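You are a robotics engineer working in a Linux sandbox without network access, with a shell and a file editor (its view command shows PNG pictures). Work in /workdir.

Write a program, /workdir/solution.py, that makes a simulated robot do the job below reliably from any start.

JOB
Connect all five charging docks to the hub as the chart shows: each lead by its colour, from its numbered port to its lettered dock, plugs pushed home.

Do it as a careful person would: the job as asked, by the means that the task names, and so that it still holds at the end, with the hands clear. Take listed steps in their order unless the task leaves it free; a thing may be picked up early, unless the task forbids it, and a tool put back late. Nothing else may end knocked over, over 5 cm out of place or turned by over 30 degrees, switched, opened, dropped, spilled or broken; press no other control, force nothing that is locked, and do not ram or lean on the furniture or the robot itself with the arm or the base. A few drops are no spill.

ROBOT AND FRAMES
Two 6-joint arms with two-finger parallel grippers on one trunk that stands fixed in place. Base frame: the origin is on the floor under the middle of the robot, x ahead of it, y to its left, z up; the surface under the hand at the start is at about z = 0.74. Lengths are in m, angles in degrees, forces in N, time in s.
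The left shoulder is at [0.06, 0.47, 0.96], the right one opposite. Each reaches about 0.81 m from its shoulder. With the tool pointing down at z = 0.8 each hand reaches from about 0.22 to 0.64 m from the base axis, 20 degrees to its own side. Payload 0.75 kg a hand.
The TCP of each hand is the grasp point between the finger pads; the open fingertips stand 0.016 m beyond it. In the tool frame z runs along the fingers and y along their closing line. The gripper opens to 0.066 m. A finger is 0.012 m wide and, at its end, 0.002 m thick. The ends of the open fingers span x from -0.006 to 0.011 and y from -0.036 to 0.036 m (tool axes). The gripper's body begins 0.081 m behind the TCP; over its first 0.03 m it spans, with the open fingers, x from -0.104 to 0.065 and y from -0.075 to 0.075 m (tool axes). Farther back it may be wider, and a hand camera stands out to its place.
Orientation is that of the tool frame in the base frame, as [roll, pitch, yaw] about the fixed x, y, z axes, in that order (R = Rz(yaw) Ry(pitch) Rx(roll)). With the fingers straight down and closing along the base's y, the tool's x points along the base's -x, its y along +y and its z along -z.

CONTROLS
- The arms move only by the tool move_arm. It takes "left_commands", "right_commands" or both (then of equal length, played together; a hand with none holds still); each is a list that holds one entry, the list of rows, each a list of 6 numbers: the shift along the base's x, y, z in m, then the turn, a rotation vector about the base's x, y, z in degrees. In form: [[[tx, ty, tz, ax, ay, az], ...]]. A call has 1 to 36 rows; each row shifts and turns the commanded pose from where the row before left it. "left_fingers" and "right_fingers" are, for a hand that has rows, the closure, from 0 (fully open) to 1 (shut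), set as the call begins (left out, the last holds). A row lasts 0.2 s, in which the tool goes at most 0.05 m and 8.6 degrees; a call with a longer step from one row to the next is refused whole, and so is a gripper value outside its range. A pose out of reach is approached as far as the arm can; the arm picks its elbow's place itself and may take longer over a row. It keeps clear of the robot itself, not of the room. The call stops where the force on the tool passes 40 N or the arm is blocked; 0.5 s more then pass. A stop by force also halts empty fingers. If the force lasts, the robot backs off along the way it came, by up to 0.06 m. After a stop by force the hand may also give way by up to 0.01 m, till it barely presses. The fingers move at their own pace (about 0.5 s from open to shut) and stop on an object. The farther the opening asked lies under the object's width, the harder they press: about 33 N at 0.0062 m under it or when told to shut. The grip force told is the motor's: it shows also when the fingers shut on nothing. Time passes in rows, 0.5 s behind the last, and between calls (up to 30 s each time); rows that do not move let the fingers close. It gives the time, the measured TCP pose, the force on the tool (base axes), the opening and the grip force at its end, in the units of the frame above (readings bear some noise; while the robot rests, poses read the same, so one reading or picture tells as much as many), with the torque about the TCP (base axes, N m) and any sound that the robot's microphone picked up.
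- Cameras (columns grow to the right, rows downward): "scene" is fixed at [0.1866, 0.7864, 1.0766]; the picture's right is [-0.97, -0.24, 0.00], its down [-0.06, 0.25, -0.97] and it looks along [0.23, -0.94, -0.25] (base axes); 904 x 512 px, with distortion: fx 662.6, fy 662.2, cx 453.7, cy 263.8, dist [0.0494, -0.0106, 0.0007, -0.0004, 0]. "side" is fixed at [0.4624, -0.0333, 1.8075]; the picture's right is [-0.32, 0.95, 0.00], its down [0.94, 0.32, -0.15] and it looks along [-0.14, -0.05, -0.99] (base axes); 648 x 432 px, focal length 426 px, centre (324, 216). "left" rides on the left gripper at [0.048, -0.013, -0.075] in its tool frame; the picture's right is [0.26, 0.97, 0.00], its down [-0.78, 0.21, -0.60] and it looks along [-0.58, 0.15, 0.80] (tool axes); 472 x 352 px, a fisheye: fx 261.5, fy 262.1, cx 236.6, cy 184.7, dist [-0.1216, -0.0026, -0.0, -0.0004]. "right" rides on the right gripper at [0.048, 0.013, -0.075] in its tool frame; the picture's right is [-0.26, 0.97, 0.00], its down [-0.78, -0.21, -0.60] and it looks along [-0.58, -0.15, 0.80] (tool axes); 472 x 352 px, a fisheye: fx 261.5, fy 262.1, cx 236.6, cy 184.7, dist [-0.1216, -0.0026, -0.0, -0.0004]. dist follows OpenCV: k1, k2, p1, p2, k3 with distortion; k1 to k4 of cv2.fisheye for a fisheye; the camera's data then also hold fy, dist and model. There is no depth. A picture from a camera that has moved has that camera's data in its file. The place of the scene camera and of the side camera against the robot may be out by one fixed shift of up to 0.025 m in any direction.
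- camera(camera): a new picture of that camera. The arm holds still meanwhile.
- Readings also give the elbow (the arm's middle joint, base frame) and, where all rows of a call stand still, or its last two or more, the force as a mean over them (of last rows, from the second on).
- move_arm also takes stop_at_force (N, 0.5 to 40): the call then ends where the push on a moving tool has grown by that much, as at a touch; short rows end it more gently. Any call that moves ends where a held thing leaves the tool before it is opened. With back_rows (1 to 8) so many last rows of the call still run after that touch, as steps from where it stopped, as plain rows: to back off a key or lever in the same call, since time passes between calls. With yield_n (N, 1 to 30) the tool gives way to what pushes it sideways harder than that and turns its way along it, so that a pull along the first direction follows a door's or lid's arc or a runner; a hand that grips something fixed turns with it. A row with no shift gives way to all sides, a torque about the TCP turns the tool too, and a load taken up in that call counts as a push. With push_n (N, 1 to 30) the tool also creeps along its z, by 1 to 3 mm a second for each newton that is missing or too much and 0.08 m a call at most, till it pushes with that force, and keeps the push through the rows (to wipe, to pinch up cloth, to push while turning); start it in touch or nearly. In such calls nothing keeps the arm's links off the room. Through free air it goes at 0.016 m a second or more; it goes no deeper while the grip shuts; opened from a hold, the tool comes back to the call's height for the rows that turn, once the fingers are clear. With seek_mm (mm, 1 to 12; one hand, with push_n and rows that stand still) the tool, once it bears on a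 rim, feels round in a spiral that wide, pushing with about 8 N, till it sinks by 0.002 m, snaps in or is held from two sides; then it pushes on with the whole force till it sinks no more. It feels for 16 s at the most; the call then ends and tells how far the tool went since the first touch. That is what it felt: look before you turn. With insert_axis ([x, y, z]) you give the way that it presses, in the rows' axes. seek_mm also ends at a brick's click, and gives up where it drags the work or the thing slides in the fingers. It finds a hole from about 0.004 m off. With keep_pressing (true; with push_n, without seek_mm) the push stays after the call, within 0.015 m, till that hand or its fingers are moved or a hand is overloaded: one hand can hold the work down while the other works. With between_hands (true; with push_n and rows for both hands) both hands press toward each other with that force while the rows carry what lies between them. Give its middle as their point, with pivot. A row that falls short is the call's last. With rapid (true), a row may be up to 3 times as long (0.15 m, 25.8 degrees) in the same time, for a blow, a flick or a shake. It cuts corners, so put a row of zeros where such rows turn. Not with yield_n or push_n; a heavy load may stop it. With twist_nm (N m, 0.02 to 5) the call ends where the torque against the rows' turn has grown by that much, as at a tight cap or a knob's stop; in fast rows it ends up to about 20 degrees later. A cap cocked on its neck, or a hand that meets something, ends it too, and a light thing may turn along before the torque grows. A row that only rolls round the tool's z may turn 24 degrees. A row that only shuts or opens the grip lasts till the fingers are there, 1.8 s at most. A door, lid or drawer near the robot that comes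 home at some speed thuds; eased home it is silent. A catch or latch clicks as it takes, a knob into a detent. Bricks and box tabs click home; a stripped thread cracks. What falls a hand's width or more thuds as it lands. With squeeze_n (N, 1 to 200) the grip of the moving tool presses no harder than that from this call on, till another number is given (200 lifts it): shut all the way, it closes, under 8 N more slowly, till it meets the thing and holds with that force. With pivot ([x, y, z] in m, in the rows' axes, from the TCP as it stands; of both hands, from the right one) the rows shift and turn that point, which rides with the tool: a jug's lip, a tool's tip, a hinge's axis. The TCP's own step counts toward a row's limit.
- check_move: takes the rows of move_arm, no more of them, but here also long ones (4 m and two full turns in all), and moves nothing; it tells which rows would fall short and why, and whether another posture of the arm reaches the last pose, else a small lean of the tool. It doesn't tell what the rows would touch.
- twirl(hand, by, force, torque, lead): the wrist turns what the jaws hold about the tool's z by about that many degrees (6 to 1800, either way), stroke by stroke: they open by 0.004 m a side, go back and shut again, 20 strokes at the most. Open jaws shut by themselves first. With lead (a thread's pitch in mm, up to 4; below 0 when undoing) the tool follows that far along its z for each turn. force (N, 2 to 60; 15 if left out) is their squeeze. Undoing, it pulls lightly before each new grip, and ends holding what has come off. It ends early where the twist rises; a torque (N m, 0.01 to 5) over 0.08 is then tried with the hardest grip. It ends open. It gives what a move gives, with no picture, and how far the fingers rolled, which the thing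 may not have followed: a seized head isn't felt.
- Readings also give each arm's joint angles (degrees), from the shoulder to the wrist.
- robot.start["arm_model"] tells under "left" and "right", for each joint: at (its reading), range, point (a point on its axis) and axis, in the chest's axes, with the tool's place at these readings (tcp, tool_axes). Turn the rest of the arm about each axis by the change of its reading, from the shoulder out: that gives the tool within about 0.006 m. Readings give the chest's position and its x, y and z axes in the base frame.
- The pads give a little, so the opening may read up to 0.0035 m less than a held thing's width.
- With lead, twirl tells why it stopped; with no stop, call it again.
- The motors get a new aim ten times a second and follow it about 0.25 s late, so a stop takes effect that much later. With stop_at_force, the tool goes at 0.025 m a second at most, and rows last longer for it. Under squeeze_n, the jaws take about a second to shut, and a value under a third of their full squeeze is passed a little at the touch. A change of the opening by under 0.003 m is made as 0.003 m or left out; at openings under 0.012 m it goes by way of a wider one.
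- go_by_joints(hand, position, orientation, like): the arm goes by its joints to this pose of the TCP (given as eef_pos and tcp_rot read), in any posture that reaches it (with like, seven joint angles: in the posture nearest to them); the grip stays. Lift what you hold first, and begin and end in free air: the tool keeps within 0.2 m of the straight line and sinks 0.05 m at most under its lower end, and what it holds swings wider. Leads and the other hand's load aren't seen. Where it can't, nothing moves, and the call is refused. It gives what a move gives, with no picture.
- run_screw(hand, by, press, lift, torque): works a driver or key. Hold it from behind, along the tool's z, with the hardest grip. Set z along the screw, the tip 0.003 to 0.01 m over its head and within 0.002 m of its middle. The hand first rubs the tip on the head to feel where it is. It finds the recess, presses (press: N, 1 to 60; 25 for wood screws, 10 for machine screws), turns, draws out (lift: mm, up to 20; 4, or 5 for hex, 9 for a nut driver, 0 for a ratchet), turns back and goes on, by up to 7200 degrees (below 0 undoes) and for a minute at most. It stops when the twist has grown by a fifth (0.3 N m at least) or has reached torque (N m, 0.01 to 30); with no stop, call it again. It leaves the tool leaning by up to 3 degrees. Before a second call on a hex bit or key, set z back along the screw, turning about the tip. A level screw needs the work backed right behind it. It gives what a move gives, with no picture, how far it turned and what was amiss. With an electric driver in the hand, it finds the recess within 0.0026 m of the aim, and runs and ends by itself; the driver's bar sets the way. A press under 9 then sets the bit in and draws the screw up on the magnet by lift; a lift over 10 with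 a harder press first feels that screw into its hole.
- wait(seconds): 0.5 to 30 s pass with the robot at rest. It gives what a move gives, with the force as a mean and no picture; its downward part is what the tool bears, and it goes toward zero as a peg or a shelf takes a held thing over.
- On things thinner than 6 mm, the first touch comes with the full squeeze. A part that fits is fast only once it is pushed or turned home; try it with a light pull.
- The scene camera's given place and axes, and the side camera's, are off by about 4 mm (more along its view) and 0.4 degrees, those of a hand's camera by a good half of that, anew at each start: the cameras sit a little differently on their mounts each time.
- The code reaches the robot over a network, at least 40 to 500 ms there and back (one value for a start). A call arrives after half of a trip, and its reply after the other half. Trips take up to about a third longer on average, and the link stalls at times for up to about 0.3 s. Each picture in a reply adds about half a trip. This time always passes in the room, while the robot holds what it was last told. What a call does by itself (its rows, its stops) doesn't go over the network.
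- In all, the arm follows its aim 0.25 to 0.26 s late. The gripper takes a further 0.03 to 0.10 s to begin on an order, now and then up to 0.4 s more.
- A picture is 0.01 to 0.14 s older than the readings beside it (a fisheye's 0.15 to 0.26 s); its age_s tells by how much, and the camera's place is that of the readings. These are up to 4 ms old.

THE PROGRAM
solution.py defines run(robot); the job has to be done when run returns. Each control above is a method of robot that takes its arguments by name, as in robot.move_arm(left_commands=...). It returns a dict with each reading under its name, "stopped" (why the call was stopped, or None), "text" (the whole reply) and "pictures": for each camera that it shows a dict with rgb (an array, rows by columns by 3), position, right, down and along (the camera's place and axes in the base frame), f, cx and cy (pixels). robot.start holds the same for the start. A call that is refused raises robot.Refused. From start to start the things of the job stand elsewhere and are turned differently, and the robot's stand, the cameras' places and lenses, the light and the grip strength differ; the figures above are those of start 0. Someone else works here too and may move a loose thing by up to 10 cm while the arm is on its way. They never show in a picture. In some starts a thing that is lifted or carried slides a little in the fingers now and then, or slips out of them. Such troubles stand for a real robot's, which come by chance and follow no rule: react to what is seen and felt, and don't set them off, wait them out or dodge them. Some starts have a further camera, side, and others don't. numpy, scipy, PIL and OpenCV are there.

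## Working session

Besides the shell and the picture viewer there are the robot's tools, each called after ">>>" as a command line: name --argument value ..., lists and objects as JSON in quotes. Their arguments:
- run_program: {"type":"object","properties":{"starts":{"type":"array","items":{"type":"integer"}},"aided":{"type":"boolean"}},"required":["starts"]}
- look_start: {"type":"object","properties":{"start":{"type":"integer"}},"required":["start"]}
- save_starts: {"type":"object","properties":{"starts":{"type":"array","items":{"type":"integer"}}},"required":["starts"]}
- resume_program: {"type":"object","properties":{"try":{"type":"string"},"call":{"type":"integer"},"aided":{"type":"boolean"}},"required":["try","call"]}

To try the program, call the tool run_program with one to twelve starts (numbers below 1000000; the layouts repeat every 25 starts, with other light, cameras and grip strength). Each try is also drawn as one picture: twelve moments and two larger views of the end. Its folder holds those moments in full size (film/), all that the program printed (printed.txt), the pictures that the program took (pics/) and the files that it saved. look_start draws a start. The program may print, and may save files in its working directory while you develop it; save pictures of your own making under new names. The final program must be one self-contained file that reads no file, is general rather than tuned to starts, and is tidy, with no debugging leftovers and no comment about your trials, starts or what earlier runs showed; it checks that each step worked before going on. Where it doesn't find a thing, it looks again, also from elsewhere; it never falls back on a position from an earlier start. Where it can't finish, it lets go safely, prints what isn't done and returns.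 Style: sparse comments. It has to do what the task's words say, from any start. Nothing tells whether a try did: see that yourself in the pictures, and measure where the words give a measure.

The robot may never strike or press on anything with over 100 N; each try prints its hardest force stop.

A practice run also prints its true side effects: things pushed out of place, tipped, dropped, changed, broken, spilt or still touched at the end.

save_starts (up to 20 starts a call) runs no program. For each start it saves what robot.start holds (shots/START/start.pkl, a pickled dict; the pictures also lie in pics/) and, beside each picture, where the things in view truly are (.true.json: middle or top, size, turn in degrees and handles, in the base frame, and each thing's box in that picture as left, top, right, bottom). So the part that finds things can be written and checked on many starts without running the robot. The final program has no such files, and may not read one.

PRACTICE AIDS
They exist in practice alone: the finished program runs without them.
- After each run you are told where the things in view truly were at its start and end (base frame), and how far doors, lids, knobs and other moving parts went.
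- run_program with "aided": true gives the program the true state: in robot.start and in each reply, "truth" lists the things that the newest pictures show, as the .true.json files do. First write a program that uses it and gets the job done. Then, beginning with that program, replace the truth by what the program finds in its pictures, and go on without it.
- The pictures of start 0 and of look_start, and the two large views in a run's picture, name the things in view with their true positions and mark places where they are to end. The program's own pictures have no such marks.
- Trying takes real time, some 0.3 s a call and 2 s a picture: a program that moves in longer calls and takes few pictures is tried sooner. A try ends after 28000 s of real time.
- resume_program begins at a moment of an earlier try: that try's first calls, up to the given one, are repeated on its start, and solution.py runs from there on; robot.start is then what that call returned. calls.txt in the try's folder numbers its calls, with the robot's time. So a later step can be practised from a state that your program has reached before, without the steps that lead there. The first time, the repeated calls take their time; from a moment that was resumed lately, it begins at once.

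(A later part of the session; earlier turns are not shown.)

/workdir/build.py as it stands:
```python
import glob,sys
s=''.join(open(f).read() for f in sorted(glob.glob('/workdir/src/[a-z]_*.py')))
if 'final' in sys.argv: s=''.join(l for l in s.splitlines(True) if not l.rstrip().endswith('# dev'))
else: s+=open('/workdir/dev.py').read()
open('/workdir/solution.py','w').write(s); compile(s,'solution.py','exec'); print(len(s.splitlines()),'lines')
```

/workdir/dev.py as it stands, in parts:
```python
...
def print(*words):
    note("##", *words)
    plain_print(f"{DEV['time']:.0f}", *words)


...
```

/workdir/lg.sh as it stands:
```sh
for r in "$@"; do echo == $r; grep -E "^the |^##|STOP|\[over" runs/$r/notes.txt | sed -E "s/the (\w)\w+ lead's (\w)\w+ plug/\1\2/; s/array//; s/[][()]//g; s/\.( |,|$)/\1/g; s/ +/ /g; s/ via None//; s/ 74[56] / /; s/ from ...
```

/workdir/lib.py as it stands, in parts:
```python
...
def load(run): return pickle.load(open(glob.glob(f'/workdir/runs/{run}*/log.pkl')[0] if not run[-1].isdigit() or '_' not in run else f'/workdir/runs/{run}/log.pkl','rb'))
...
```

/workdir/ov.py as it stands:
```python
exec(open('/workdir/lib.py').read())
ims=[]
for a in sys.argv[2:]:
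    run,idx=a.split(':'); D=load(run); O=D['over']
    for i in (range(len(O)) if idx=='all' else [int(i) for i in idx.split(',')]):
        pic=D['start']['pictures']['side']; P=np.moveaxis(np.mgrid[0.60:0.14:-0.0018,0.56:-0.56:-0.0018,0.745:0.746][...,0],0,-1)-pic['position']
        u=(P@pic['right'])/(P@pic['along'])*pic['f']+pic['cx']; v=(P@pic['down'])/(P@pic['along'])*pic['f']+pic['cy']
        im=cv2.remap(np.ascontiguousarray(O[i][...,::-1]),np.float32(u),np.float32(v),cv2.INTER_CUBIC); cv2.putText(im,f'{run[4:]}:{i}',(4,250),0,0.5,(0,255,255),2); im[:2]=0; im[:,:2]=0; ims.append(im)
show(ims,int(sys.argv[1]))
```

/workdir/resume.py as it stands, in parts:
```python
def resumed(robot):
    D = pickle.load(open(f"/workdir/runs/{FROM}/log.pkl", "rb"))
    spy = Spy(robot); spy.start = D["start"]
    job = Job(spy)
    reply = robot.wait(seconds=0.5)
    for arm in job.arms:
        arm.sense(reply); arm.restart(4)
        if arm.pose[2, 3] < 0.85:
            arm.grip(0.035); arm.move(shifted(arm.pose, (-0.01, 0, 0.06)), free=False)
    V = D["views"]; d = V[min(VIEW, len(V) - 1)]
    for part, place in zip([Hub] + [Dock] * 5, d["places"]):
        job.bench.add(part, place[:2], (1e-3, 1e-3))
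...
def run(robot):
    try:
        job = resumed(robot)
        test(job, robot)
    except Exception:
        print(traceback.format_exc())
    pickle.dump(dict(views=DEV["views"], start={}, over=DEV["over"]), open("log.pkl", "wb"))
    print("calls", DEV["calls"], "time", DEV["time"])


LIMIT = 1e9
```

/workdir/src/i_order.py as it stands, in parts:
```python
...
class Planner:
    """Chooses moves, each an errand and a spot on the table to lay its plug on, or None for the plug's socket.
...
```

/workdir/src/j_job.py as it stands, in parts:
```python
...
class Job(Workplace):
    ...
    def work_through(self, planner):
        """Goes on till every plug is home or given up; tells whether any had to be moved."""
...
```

```bash
cd /workdir; cat src/i_order.py
```

```text
# ---------------------------------------------------------------- the order of moves

Move = namedtuple("Move", "errand spot ready", defaults=(None, 0))


def hull(*groups):
    return cv2.convexHull(np.float32(np.concatenate(groups) / MM))


def outside(region, place):
    """How far a place lies outside a convex region."""
    return -cv2.pointPolygonTest(region, (place[0] / MM, place[1] / MM), True) * MM


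def behind(pose, distance):
    return pose[:2, 3] - distance * pose[:2, 0]


def tail(pose, length):
    return hull([pose[:2, 3], behind(pose, length)])


class Planner:
    """Chooses moves, each an errand and a spot on the table to lay its plug on, or None for the plug's socket.

    Leads with short ways come first, and flat plugs before round ones. Plugs that a lead would sweep or cover are set
    aside beforehand. Leads with long ways are walked, plug by plug, along the lane behind the finished ones.
    """
    LENGTH, TAIL, LEASH, LANE = 0.42, 0.06, 0.265, 0.205

    def __init__(self, work):
        self.work, self.lane = work, work.bench.front() - self.LANE
        self.waiting, self.drawn, self.pending = set(), set(), []
        self.leads = sorted(zip(work.plugs[::2], work.plugs[1::2]), key=lambda lead: sum(abs(self.way(plug)) for plug in lead))
        self.side = {plug: np.sign(work.pose_of(plug)[1, 3] - work.pose_of(plug.partner)[1, 3]) or 1 for plug in work.plugs}
        middle = tool_pose((self.lane, 0, TABLE), 0, PITCHES[0])
        self.reach = {arm: Chain.REACH + arm.chain.stretch(middle) - arm.chain.stretch(work.bench.reading_for(arm, middle))
                      for arm in work.arms}

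    def way(self, plug):
        return self.work.socket(plug)[1] - self.work.pose_of(plug)[1, 3]

    def footprint(self, first, second):
        """The corners of the area that a lead takes up with its plugs in these poses."""
        depth = 0.19 * np.sqrt(max(0.1, 1 - (np.linalg.norm(first[:2, 3] - second[:2, 3]) / self.LENGTH) ** 2))
        return np.array([behind(pose, back) for pose in (first, second) for back in (-0.015, depth)])

    def area(self, plug):
        return self.footprint(self.work.pose_of(plug), self.work.pose_of(plug.partner))

    def claim(self, lead):
        """All that a lead will pass over until it is connected."""
        final = self.footprint(*map(self.work.seated, lead))
        walked = not any(plug.home for plug in lead) and min(abs(self.way(plug)) for plug in lead) > 0.18
        return hull(self.area(lead[0]), final, final - (0.12 * walked, 0))

    def pull(self, plug, pose):
        """How far the other end of its lead is dragged when a plug is brought to a pose."""
        return np.linalg.norm(behind(pose, self.TAIL) - behind(self.work.pose_of(plug.partner), self.TAIL)) - self.LEASH

    def spare(self, errands, spot):
        """Roughly how much reach the best of the errands has left on a spot."""
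        tools = {errand.pitch: tool_pose(spot[:3, 3] + 0.012 * Z, heading(spot), errand.pitch) for errand in errands}
        return max([self.reach[errand.arm] - errand.arm.chain.stretch(tools[errand.pitch]) for errand in errands] + [-1])

    def readiness(self, plug, spot):
        """From 0 to 1, how surely the plug can go straight from a spot to its socket, even if it swings a little."""
        errands = [errand for errand in self.work.inserters(plug) if self.spare([errand], spot) > 0]
        swung = [spot @ frame(turn=rot(swing * DEG * Z)) for swing in ((-22, -8, 8, 22) if plug.partner.home else (-10, 10))]
        return np.mean([next((1 for errand in errands if errand.ease_at(pose) > 0.25), 0) for pose in swung])

    def spots(self, plug, xs):
        """Poses on the table, turned the way that the cable lets a plug lie there, each with what speaks against it."""
        work, ys, partner = self.work, self.work.bench.places()[:, 1], self.work.pose_of(plug.partner)
        others = [other for other in work.plugs if other is not plug and not other.home]
        arches = [hull(self.area(flat)) for flat, _ in self.leads if flat.home and flat.partner.home]
        litter = blur(sum(layer for colour, layer in work.cables.items() if colour != plug.colour), 11)
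        for x in xs:
            for y in np.arange(max(ys.min() - 0.22, -0.56), min(ys.max() + 0.24, 0.56), 0.01):
                away = (x, y) - partner[:2, 3]
                chord, span = np.arctan2(away[1], away[0]), min(np.linalg.norm(away), 0.33)
                looped = plug.partner.home and self.side[plug] * away[1] < -0.03
                if plug.partner.home and not looped:
                    chord = self.side[plug] * (self.side[plug] * chord % (2 * np.pi))
                slack = 1 - span / self.LENGTH
                friction = (np.interp(span, (0.16, 0.21), (18, -12 if plug.partner.home else -4)) - 20 * looped) * DEG
                spot = plug.shape.lying(x, y, np.sign(chord) * max(0, abs(chord) - slack ** 0.5 * (2 + 0.3 * slack) - friction))
                cost = 0.15 * looped + 4 * max(0, self.pull(plug, spot)) + 0.4 * sample(litter, Plan.cells(spot[:3, 3]))
                cost += sum(4 * max(0, 0.06 - np.linalg.norm(work.pose_of(other)[:2, 3] - (x, y))) for other in others)
                cost += 4 * max(0, 0.03 - outside(tail(spot, 0.1), partner[:2, 3]), 0.03 - outside(tail(partner, 0.1), (x, y)))
                cost += sum(3 * max(0, 0.025 - outside(arch, (x, y))) for arch in arches)
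                yield cost, spot

    def hand(self, plug):
        """On which side of its lead's other end a plug lies; in doubt, as it first did."""
        return np.sign((self.work.pose_of(plug) - self.work.pose_of(plug.partner))[1, 3] + 0.04 * self.side[plug])

    def overtakes(self, plug, spot, berth=0.0):
        return not plug.partner.home and (spot - self.work.pose_of(plug.partner))[1, 3] * self.hand(plug) < berth

    def in_order(self, plug):
        """Whether a lead's ends lie the same way round as their sockets, so that they need not cross."""
        return self.hand(plug) * (self.work.socket(plug) - self.work.socket(plug.partner))[1] > 0

    def best_move(self, plug, rated, worth):
        """The move to the best of the rated spots that an arm can bring the plug to; readiness counts by worth."""
        takers, best, move = self.work.takers(plug), np.inf, None
        rated = [(cost, spot) for cost, spot in sorted(rated, key=itemgetter(0)) if self.spare(takers, spot) > 0.012]
        for cost, spot in rated[:130 if plug.partner.home else 70]:
            if cost - worth < best:
                ready = self.readiness(plug, spot)
                for limit in (70, 45) if cost - worth * ready < best else ():
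                    lying = plug.shape.lying(*spot[:2, 3], np.clip(heading(spot), -limit * DEG, limit * DEG))
                    errand = easiest(takers, lambda errand: errand.ease_at(lying))
                    if errand:
                        best, move = cost - worth * ready, Move(errand, lying, ready)
                    if errand or abs(heading(spot)) < 45 * DEG:
                        break
        return move

    def insertion(self, plug):
        errand = easiest(self.work.takers(plug), lambda errand: errand.ease_in())
        return errand and Move(errand)

    def walk(self, plug, berth=0.06, gain=0.04):
        """A move along the lane that brings a plug nearer to its socket or within reach of the arm that serves it."""
        goal, tied, rated = self.work.socket(plug)[1], plug.partner.home, []
        for cost, spot in self.spots(plug, self.lane + np.array([-0.025, 0, 0.03] + [0.055] * tied)):
            x, y = spot[:2, 3]
            if not self.overtakes(plug, spot, berth) and all(abs(y - tried) > (0.015 if tied else 0.035) for tried in plug.tried):
                cost += 0.1 * abs(y - goal) + 0.03 * abs(heading(spot)) if tied else abs(y - goal)
                rated.append((cost + 0.5 * abs(x - self.lane), spot))
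        move = self.best_move(plug, rated, 0.3 if tied else 0.1)
        if move and (abs(move.spot[1, 3] - goal) < abs(self.way(plug)) - gain or move.ready > 0.7 and not self.insertion(plug)):
            return move

    def advance(self, plug):
        """The next move of a plug, or of its lead's other end where that has to go first."""
        insertion, partner, seated = self.insertion(plug), plug.partner, self.work.seated(plug)
        follows = not partner.home and self.way(partner) * self.way(plug) > 0 and abs(self.way(partner)) > 0.15
        early = self.pull(plug, seated) > 0.025 or self.in_order(plug) and self.overtakes(plug, seated, -0.015)
        if insertion and not (follows and early):
            return insertion
        walkers = [partner, plug] if insertion else [plug] + [partner] * bool(follows)
        for walker in sorted(walkers, key=lambda walker: len(walker.tried)):
            move = self.walk(walker)
            if move:
                return move
        move = insertion or not self.in_order(plug) and self.walk(plug, -1)
        if not move and not partner.home and self.pull(partner, self.work.seated(partner)) < 0.025:
            move = self.insertion(partner)
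        return move or self.walk(plug, -1) or not partner.home and self.walk(partner, -1) or self.walk(plug, -1, -1)

    def lies_under(self, plug, other):
        """Whether a plug's lead lies under that of another."""
        return (self.work.upper.get(frozenset((plug.colour, other.colour))) == other.colour
                and cv2.intersectConvexConvex(hull(self.area(plug)), hull(self.area(other)))[0] > 0)

    def target(self, move):
        return self.work.seated(move.errand.plug) if move.spot is None else move.spot

    def in_the_way(self, move):
        """The loose plugs that a move would sweep or cover, the outermost first."""
        work, plug, target = self.work, move.errand.plug, self.target(move)
        after = self.footprint(target, work.pose_of(plug.partner))
        found = [other for other in work.plugs if other.seen and other.colour != plug.colour and outside(
            hull(after) if self.lies_under(other, plug) else hull(after, self.area(plug)), other.seen.place) < 0.022]
        if plug.partner.seen and move.spot is None and outside(tail(target, 0.14), plug.partner.seen.place) < 0.03:
            found.append(plug.partner)
        return sorted(found, key=lambda other: -abs(other.seen.place[1] - after[:, 1].mean()))

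    def uncover(self, plug, target):
        """A move that draws another lead off to one side, so that carrying the plug will not hook the two together."""
        work = self.work
        leg = np.linspace(plug.seen.place[:2], behind(plug.seen.pose, 0.11), 56)
        path = np.linspace(leg[[0, -1]], target[:2, 3], 30)[3:].reshape(-1, 2)
        for lead in self.leads:
            if lead[0].colour in self.waiting or not self.lies_under(plug, lead[0]) or not any(end.seen for end in lead):
                continue
            over_leg = min(outside(tail(work.pose_of(end), 0.1), place) for end in lead for place in path)
            crossed = sample(work.cables[lead[0].colour], Plan.cells(leg)).max() > 0.5
            if not crossed and min(over_leg, outside(hull(self.area(lead[0])), plug.seen.place)) > 0.008:
                continue
            self.waiting.add(plug.colour)
            own = np.array([work.pose_of(end)[1, 3] for end in (plug, plug.partner)])
            side = np.sign(sum(work.pose_of(end)[1, 3] for end in lead) - own.sum() + 0.4 * self.way(lead[0]))
            near, far = sorted(lead, key=lambda end: side * work.pose_of(end)[1, 3])
            limits = {far: max(side * own) + 0.11, near: max(side * own) + 0.045}
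            for end in lead:
                if crossed and end.seen and end.partner.home and side * end.seen.place[1] > limits[end] - 0.03:
                    limits[end] = side * end.seen.place[1] + 0.13
            ends = [end for end in limits if end.seen and (end is near or side * end.seen.place[1] < limits[end] - 0.02)]
            for end in ends[::-1]:
                if self.next_plug() in lead and side * work.socket(end)[1] > limits[end]:
                    return self.cleared(self.advance(end))
            for end in ends:
                return self.set_aside(end, lambda y: side * y > limits[end])

    def unhook(self, plug, other, pivot):
        """A move that takes a plug across the leg of another lead, with its cable running straight from the pivot."""
        pose = self.work.pose_of(other)
        side = -np.sign(transform(inverse(pose), self.work.pose_of(plug)[:3, 3])[1])
        rated = []
        for along in np.arange(-0.07, 0.03, 0.015):
            place = transform(pose, (along, 0.045 * side, 0))[:2]
            rated.append((abs(along + 0.01), plug.shape.lying(*place, np.arctan2(*(place - pivot)[::-1]))))
        return self.best_move(plug, rated, 0)

    def draw_out(self, plug):
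        """A move that draws a loop away from where the plug's lead has to turn over, which would knot the two."""
        claim = self.claim((plug, plug.partner))
        ys = claim[:, 0, 1] * MM
        for lead in self.leads:
            loop = self.area(lead[0])[1::2].mean(0)
            if (plug not in lead and lead not in self.drawn and all(end.seen for end in lead)
                    and not self.in_order(plug) and outside(claim, loop) < 0.01):
                side = np.sign(sum(end.seen.place[1] for end in lead) / 2 - ys.mean())
                shift = np.clip(max(side * ys) - side * loop[1] + 0.02, 0.06, 0.13)
                self.drawn.add(lead)
                for end in sorted(lead, key=lambda end: -side * end.seen.place[1]):
                    self.pending.append((end, side, min(side * end.seen.place[1] + shift, 0.48)))
        while self.pending:
            end, side, limit = self.pending[0]
            move = end.seen and side * end.seen.place[1] < limit - 0.02 and self.set_aside(end, lambda y: side * y > limit)
            if move:
                return move
            self.pending.pop(0)

    def set_aside(self, plug, allowed=None):
        """A move that takes a plug out of the way of the leads before it, or first what lies on its lead."""
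        work, here, due = self.work, plug.seen.place, self.next_plug()
        if plug.asides > 2:
            return None
        others = [other for other in work.plugs if other.seen and other.colour != plug.colour]
        rank = {lead[0].colour: rank for rank, lead in enumerate(self.leads)}
        move = self.uncover(plug, plug.seen.pose)
        for other in sorted(others, key=lambda other: -abs(other.seen.place[1] - here[1])):
            if (not move and rank[other.colour] > rank[plug.colour] and self.lies_under(plug, other)
                    and outside(hull(self.area(plug)), other.seen.place) < 0.015):
                move = self.set_aside(other)
        if move:
            return move
        claims = [self.claim(lead) for lead in self.leads[:rank[plug.colour]] if not all(end.home for end in lead)]
        if plug is due.partner and not allowed:
            claims.append(tail(work.seated(due), 0.14))
        tops = [hull(self.area(other)) for other in others if other.kind == "flat" and self.lies_under(plug, other)]
        rated = []
        for cost, spot in self.spots(plug, self.lane + np.array([-0.04, -0.02, 0, 0.04, 0.08, 0.12])):
            place, covered = spot[:2, 3], hull(self.footprint(spot, work.pose_of(plug.partner)))
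            if not allowed or allowed(place[1]):
                cost += np.linalg.norm(place - here[:2]) + 0.12 * self.overtakes(plug, spot) + 0.03 * abs(heading(spot))
                cost += sum(6 * max(0, 0.04 - outside(claim, place)) for claim in claims)
                cost += 0.06 * sum(outside(top, place) < 0.01 for top in tops)
                cost += sum(0.2 if other.colour in self.waiting else 0.06 for other in others
                            if outside(covered, other.seen.place) < 0.015)
                rated.append((cost, spot))
        move = self.best_move(plug, rated, 0.04)
        if move and np.linalg.norm(move.spot[:2, 3] - here[:2]) > 0.015:
            first = self.uncover(plug, move.spot)
            plug.asides += not first
            return first or move

    def cleared(self, move):
        """The move, or one that has to come before it."""
        first = move and self.uncover(move.errand.plug, self.target(move))
        for other in self.in_the_way(move) if move else []:
            if not first and other.colour not in self.waiting:
                first = self.set_aside(other)
        return first or move

    def next_plug(self):
        return next((plug for lead in self.leads for plug in lead if not plug.home and not plug.given_up), None)

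    def next_move(self):
        self.waiting.clear()
        return self.draw_out(self.next_plug()) or self.cleared(self.advance(self.next_plug()))

    def note_lift(self, plug):
        """A lifted lead comes down on top of the others, unless it still runs under one."""
        plug.partner.tried = []
        for other, _ in self.leads:
            if other.colour != plug.colour and not self.lies_under(plug, other):
                self.work.upper[frozenset((plug.colour, other.colour))] = plug.colour
```

```bash
cd /workdir; bash lg.sh 029_start129 | cut -c1-150 | head -70; sed -n 200,210p runs/029_start129/calls.txt | cut -c1-160
```

```text
== 029_start129

rr A L15 450 57 -8 via 316, 90, -43 @0
yf 1 L22 410 -15 3 @1
wf 5 R15 411 -155 12 via 356, -220, 29 @2
yr C R22 417 -103 3 @3
wf 5 R22 368 -220 -23 @4
bf 4 R0 376 -316 -20 via 316, -360, 0 @5
wr E R22 429 -240 5 @6
gf 3 L22 396 209 -12 via 356, 300, 4 @7
rf 2 L22 463 146 -13 @8
gr D L8 397 119 -5 via 276, 260, -23 @9
rr A L22 314 87 -33
## rr is not where it was
## rr cannot be taken up
gr D L22 301 267 -172 via 316, -30, -43 @10
gf 3 R34 365 -46 -29 @11
gr D R22 319 -37 -52
## gr is not where it was
gr D R22 354 -94 -77 @12
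bf 4 R0 315 -359 -3 via 316, -110, 35 @13
br B R8 350 -403 3 via 291, -180, 0 @14
bf 4 R22 312 -111 8 @15
br B R22 290 -181 3 via 316, -130, -70 @16
br B L28 315 -133 -69 @17
rr A R8 363 -186 -89 via 316, 0, -70 @18
rr A L22 305 -10 -125 @19
## calls 946 time 1477.4 cpu 144.4

200 262.1 s move_arm
201 264.4 s move_arm
202 264.5 s camera
203 265.1 s camera
204 267.6 s move_arm
205 267.8 s camera
206 269.9 s move_arm
207 270.1 s camera
208 271.4 s move_arm
209 272.7 s move_arm
210 273.7 s move_arm
```

```bash
cd /workdir; cat > t1.py <<'EOF'
FROM, VIEW = "029_start129", 69
def test(job, robot):
    planner = Planner(job)
    for p in job.plugs: planner.side[p] = 1 if p.kind == "flat" else -1
    planner.leads.sort(key=lambda lead: "ywrgb".index(lead[0].colour[0]))
    global LIMIT
    LIMIT = 620
    job.work_through(planner)
EOF
grep -n "view\b\|^@" runs/029_start129/notes.txt | head -3; sed -n 1,60p dev.py; python3 - <<'EOF'
import pickle,numpy as np
D=pickle.load(open('/workdir/runs/029_start129/log.pkl','rb'))
for i in range(56,74):
    v=D['views'][i]; print(i,v['side'],v.get('call'),sorted(k[0][0]+k[1][0] for k in v['home']),sorted(k[0][0]+k[1][0] for k in v['seen']))
EOF
```

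```text
1:      [view 0 call 6 t 10 left fit 0.78]
7:      [view 1 call 8 t 14 left fit 0.75]
12:      [view 2 call 10 t 18 left fit 0.74]


import pickle, time, traceback
np.set_printoptions(precision=1, suppress=True, linewidth=200)
DEV = dict(views=[], calls=0, time=0, over=[])
LIMIT = 1800


LOG = open("notes.txt", "w")
plain_print = print


def note(*words):
    plain_print(*[round(w, 1) if isinstance(w, float) else w for w in words], flush=True, file=LOG)


def print(*words):
    note("##", *words)
    plain_print(f"{DEV['time']:.0f}", *words)


def overtime():
    return DEV["time"] > LIMIT


def overhead():
    try:
        rgb = DEV["robot"].camera(camera="side")["pictures"]["side"]["rgb"]
    except Exception:
        return
    DEV["calls"] += 1
    DEV["over"].append(rgb)
    note(f"      [over {len(DEV['over']) - 1}]")


def keep(work, view):
    view.index = len(DEV["views"])
    note(f"      [view {view.index} call {DEV['calls']} t {DEV['time']:.0f} {view.arm.side} fit {view.fit:.2f}]")
    DEV["views"].append(dict(pic=DEV["pic"], truth=DEV["truth"], side=view.arm.side, q=view.q, pose=view.pose, mount=view.arm.mount,
                             width=view.arm.width, tracked=view.tracked, state=work.bench.state.copy(), cov=work.bench.cov.astype(np.float32),
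                             places=work.bench.places(), marks=[], home=[(p.colour, p.kind) for p in work.plugs if p.home],
                             seen={(p.colour, p.kind): p.seen.pose for p in work.plugs if p.seen}, neutral=work.neutral.get(view.arm)))


def mark(view, plug, pose):
    DEV["views"][view.index]["marks"].append((plug.colour, plug.kind, pose))


class Spy:
    def __init__(self, robot):
        self.robot, self.start, self.Refused = robot, robot.start, robot.Refused
        DEV["robot"] = robot

    def camera(self, camera):
        reply = self.robot.camera(camera=camera)
        DEV["pic"], DEV["truth"] = reply["pictures"][camera], reply.get("truth")
        DEV["calls"] += 1
        return reply

    def go_by_joints(self, **options):
56 left None ['wf', 'wr', 'yf', 'yr'] ['bf', 'br', 'gr', 'rf', 'rr']
57 left None ['wf', 'wr', 'yf', 'yr'] ['bf', 'br', 'gr', 'rf', 'rr']
58 left None ['wf', 'wr', 'yf', 'yr'] ['bf', 'br', 'gr', 'rf', 'rr']
59 left None ['wf', 'wr', 'yf', 'yr'] ['bf', 'br', 'gf', 'gr', 'rf', 'rr']
60 left None ['wf', 'wr', 'yf', 'yr'] ['bf', 'br', 'gf', 'gr', 'rf', 'rr']
61 left None ['wf', 'wr', 'yf', 'yr'] ['bf', 'br', 'gf', 'gr', 'rr']
62 left None ['wf', 'wr', 'yf', 'yr'] ['bf', 'br', 'gf', 'gr', 'rr']
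63 left None ['wf', 'wr', 'yf', 'yr'] ['bf', 'br', 'gf', 'gr', 'rr']
64 left None ['rf', 'wf', 'wr', 'yf', 'yr'] ['bf', 'br', 'gf', 'gr', 'rr']
65 left None ['rf', 'wf', 'wr', 'yf', 'yr'] ['bf', 'br', 'gf', 'gr', 'rr']
66 left None ['rf', 'wf', 'wr', 'yf', 'yr'] ['bf', 'br', 'gf', 'gr', 'rr']
67 left None ['rf', 'wf', 'wr', 'yf', 'yr'] ['bf', 'br', 'gf', 'rr']
68 left None ['rf', 'wf', 'wr', 'yf', 'yr'] ['bf', 'br', 'gf', 'rr']
69 left None ['rf', 'wf', 'wr', 'yf', 'yr'] ['bf', 'br', 'gf', 'rr']
70 left None ['rf', 'wf', 'wr', 'yf', 'yr'] ['bf', 'br', 'gf', 'gr', 'rr']
71 left None ['rf', 'wf', 'wr', 'yf', 'yr'] ['bf', 'br', 'gf', 'gr']
72 left None ['rf', 'wf', 'wr', 'yf', 'yr'] ['bf', 'br', 'gf', 'gr']
73 left None ['rf', 'wf', 'wr', 'yf', 'yr'] ['bf', 'br', 'gf', 'gr']
```

```bash
cd /workdir; grep -n "\[view \(5[6-9]\|6[0-9]\|7[0-2]\) " runs/029_start129/notes.txt; sed -i 's/^LIMIT = 1e9/LIMIT = 1e9/' resume.py; python3 build.py; cat resume.py t1.py >> solution.py
```

```text
178:      [view 56 call 196 t 257 left fit 0.39]
180:      [view 57 call 198 t 259 left fit 0.65]
181:      [view 58 call 202 t 264 left fit 0.64]
184:      [view 59 call 205 t 268 left fit 0.65]
186:      [view 60 call 207 t 270 left fit 0.67]
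190:      [view 61 call 212 t 275 left fit 0.58]
192:      [view 62 call 214 t 278 left fit 0.62]
194:      [view 63 call 216 t 280 left fit 0.65]
204:      [view 64 call 228 t 294 left fit 0.61]
208:      [view 65 call 231 t 297 left fit 0.52]
210:      [view 66 call 233 t 299 left fit 0.59]
214:      [view 67 call 238 t 305 left fit 0.43]
216:      [view 68 call 240 t 308 left fit 0.54]
217:      [view 69 call 244 t 312 left fit 0.58]
220:      [view 70 call 247 t 316 left fit 0.74]
222:      [view 71 call 249 t 319 left fit 0.64]
223:      [view 72 call 251 t 321 left fit 0.59]
2279 lines
```

>>> resume_program --try "029_start129" --call 245 --aided false

```text
start 129: the program ran to its end; ended at 624 s after 178 calls; force stops 0; side effects: none; picture: runs/030_start129/film.png
truly, at the start (base frame, m): red lead middle [0.347, 0.118, 0.743]; red flat plug middle [0.47, 0.145, 0.745], turned -99.0 degrees; red round plug middle [0.455, 0.056, 0.746], turned -99.0 degrees; blue lead middle [0.258, -0.325, 0.742]; blue flat plug middle [0.38, -0.316, 0.745], turned -108.0 degrees; blue round plug middle [0.359, -0.406, 0.746], turned -112.0 degrees; yellow lead middle [0.301, -0.071, 0.742]; yellow flat plug middle [0.413, -0.016, 0.745], turned -85.0 degrees; yellow round plug middle [0.421, -0.106, 0.746], turned -85.0 degrees; green lead middle [0.283, 0.159, 0.742]; green flat plug middle [0.399, 0.207, 0.745], turned -88.0 degrees; green round plug middle [0.402, 0.117, 0.746], turned -88.0 degrees; white lead middle [0.309, -0.227, 0.742]; white flat plug middle [0.411, -0.156, 0.745], turned -74.0 degrees; white round plug middle [0.434, -0.243, 0.746], turned -77.0 degrees; docked battery middle [0.572, 0.16, 0.805], turned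 -90.0 degrees
truly, at the end (base frame, m): red lead middle [0.427, 0.171, 0.756]; red flat plug middle [0.511, 0.031, 0.774], turned -90.0 degrees; red round plug middle [0.508, 0.251, 0.773], turned -101.0 degrees; blue lead middle [0.22, -0.393, 0.742]; blue flat plug middle [0.318, -0.362, 0.745], turned -93.0 degrees; blue round plug middle [0.354, -0.405, 0.746], turned -88.0 degrees; yellow lead middle [0.41, -0.054, 0.754]; yellow flat plug middle [0.51, 0.067, 0.773], turned -90.0 degrees; yellow round plug middle [0.511, -0.175, 0.774], turned -89.0 degrees; green lead middle [0.451, 0.241, 0.76]; green flat plug middle [0.33, 0.26, 0.745], turned 67.0 degrees; green round plug middle [0.36, 0.257, 0.746], turned 60.0 degrees; white lead middle [0.418, -0.215, 0.755]; white flat plug middle [0.51, -0.077, 0.774], turned -90.0 degrees; white round plug middle [0.511, -0.355, 0.773], turned -90.0 degrees; docked battery middle [0.572, -0.355, 0.805], turned -90.0 degrees
342 the red lead's round plug is not where it was
624 the green lead's round plug is not where it was
624 calls 177 time 623.6
```

```bash
cd /workdir; bash lg.sh 030_start129 | cut -c1-150 | head -40; python3 ov.py 4 030_start129:all
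```

```text
== 030_start129

rr None L22 314 87 -33
## rr is not where it was
rr None lefttug 15 156.3 157.7 -167 via 316.1, 10 , -70 @0
rr None L22 202 132 152 @1
gr None L22 295 263 17 via 316.1, -30 , -43
## gr is not where it was
## calls 177 time 623.6
Traceback (most recent call last):
  File "/workdir/ov.py", line 6, in <module>
    pic=D['start']['pictures']['side']; P=np.moveaxis(np.mgrid[0.60:0.14:-0.0018,0.56:-0.56:-0.0018,0.745:0.746][...,0],0,-1)-pic['position']
        ~~~~~~~~~~^^^^^^^^^^^^
KeyError: 'pictures'
```

View /workdir/v/b.png

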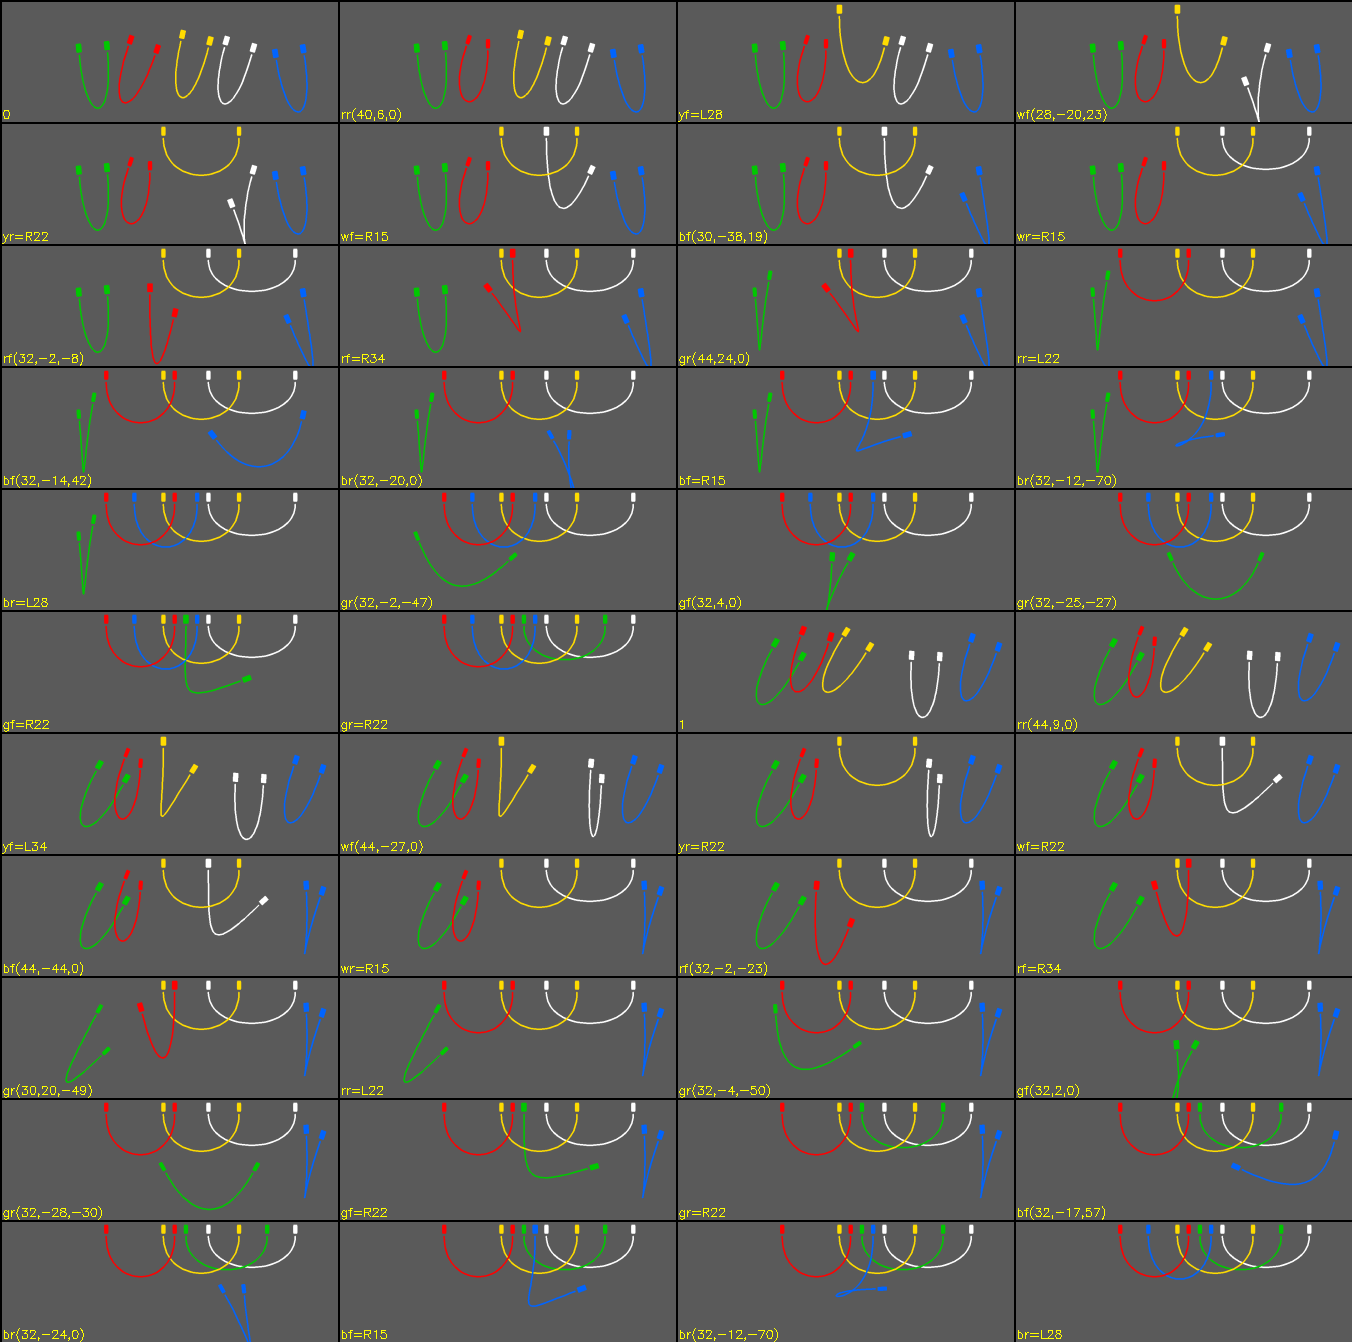

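```bash
cd /workdir; cat ov.py; sed -i 's/start={}, over/start=DEV["robot0"], over/' resume.py; sed -i 's/    job = Job(spy)/    job = Job(spy); DEV["robot0"] = D["start"]/' resume.py
python3 - <<'EOF'
import pickle
D=pickle.load(open('/workdir/runs/030_start129/log.pkl','rb')); D['start']=pickle.load(open('/workdir/runs/029_start129/log.pkl','rb'))['start']; pickle.dump(D,open('/workdir/runs/030_start129/log.pkl','wb'))
EOF
python3 ov.py 2 030_start129:all; grep -v "^      \[view" runs/030_start129/notes.txt | cut -c1-170 | head -50; grep -c "\[view" runs/030_start129/notes.txt
```

```text
exec(open('/workdir/lib.py').read())
ims=[]
for a in sys.argv[2:]:
    run,idx=a.split(':'); D=load(run); O=D['over']
    for i in (range(len(O)) if idx=='all' else [int(i) for i in idx.split(',')]):
        pic=D['start']['pictures']['side']; P=np.moveaxis(np.mgrid[0.60:0.14:-0.0018,0.56:-0.56:-0.0018,0.745:0.746][...,0],0,-1)-pic['position']
        u=(P@pic['right'])/(P@pic['along'])*pic['f']+pic['cx']; v=(P@pic['down'])/(P@pic['along'])*pic['f']+pic['cy']
        im=cv2.remap(np.ascontiguousarray(O[i][...,::-1]),np.float32(u),np.float32(v),cv2.INTER_CUBIC); cv2.putText(im,f'{run[4:]}:{i}',(4,250),0,0.5,(0,255,255),2); im[:2]=0; im[:,:2]=0; ims.append(im)
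show(ims,int(sys.argv[1]))
the red lead's round plug None left 22 from [314.  87. 746.] -33 via None
## the red lead's round plug is not where it was
the red lead's round plug None lefttug 15 from [156.3 157.7 746. ] -167 via (array([316.1,  10. ]), -70)
  down [-0.7  1.1  1.5] [-6.2  8.7 13.9]
  eased [-0.7  1.3  1.7] [-1.   5.3  7.8]
  tug 0.1 0.0 w 2.0
      [over 0]
the red lead's round plug None left 22 from [202. 132. 746.] 152 via None
  locate round score 0.80 det 5.9 share 0.90 clutter 57 [201.6 132.3 746.9] 150.2 roll 0.0 moved [-0.4  0.3  0.9]
  locate round score 0.77 det 8.3 share 0.81 clutter 61 [202.2 132.6 747.4] 150.0 roll 0.0 moved [ 2.2 -0.4  1.4]
  cover 0
  down [1.1 0.3 2. ] [-2.7  6.5  8.1]
  inspect share 0.86 [-1.   0.2 -0.  -0.1 -0.   0.2] w 10.5
  inspect share 0.85 [-1.  -0.  -0.4  0.   1.7 -0.7] w 10.5
  inspect share 0.85 [-1.2  0.  -0.4 -0.   1.8 -0.5] w 10.5
   aim [0. 0. 0.] tip [-5.4  0.2  0.7] lead [0. 0. 1.] 0.0
   touch [-1.4  0.  -0.4]
    push 4 [-0.2 -0.   0.1] [-4.9  0.   1.8]  
    push 12 [ 1.4  0.4 -0.1] [-13.3   1.1   2.6]  
    push 17 [ 3.9  0.2 -0.1] [-15.6   0.1   2.7]  
    push 21 [ 4.9  0.4 -0.9] [-24.9   1.4   6. ]  
    push 24 [ 5.   0.5 -0.8] [-25.8  -0.4   2.6]  
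    push 27 [ 5.4  0.6 -0.8] [-25.3  -2.7   3.4]  
    push 30 [ 5.6  0.6 -0.8] [-29.7  -1.7   3.8]  
    push 32 [ 6.8  1.  -1.5] [-27.6  -4.1   2.9] SNAP 
   home [ 6.   0.2 -1.3] [-1.3  1.4  5.2]
  gap red round share 0.90 colour 1.00 [-2.2  0.8  0.1]
      [over 1]
the green lead's round plug None left 22 from [295. 263. 746.] 17 via (array([316.1, -30. ]), -43)
## the green lead's round plug is not where it was
## calls 177 time 623.6
59
```

View /workdir/runs/030_start129/film.png

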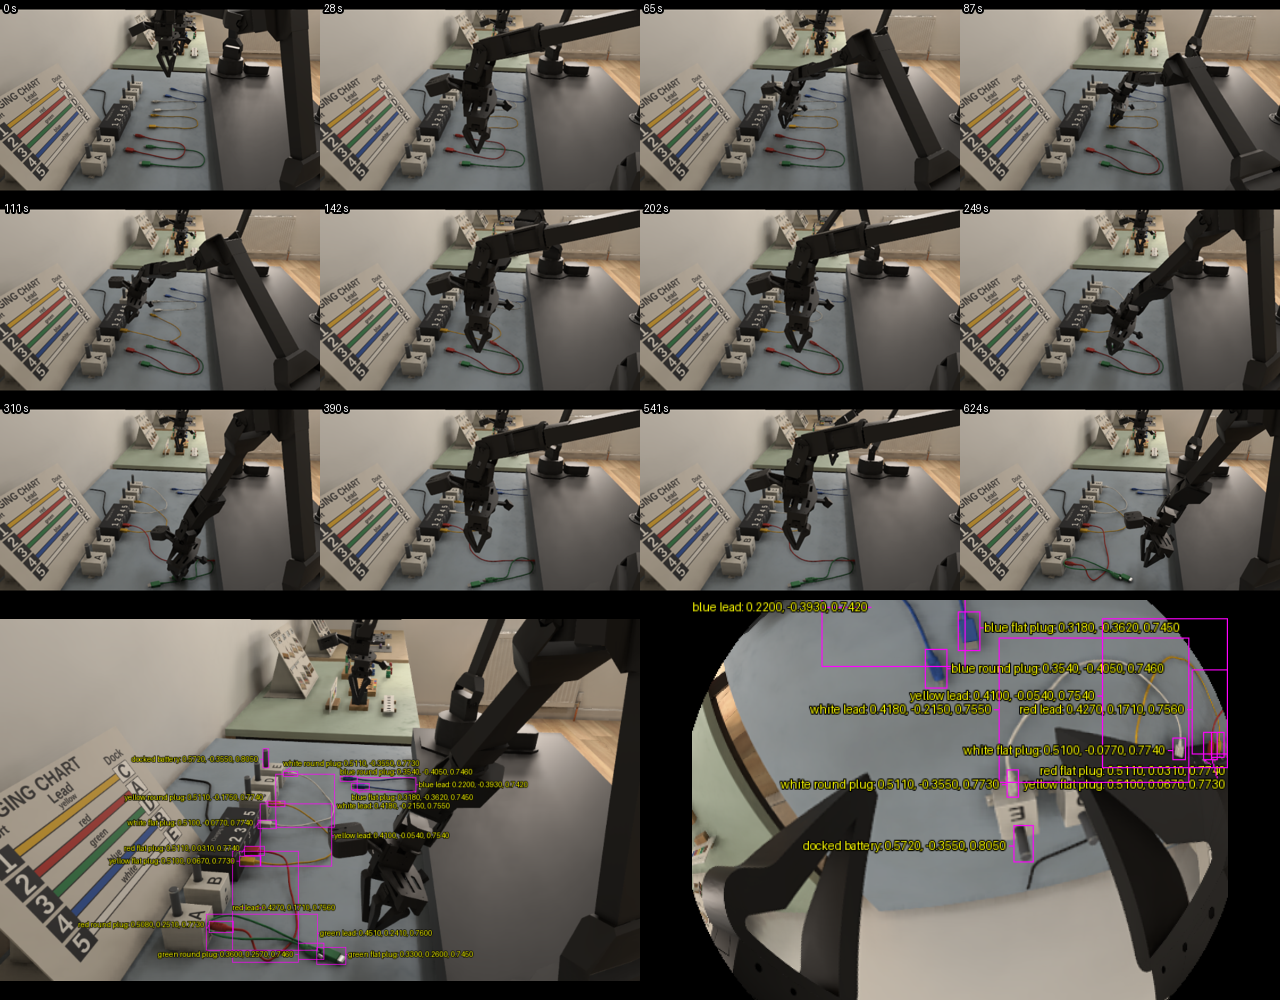

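```bash
cd /workdir; python3 build.py; cp -r src src_v8
```

```text
2279 lines
```

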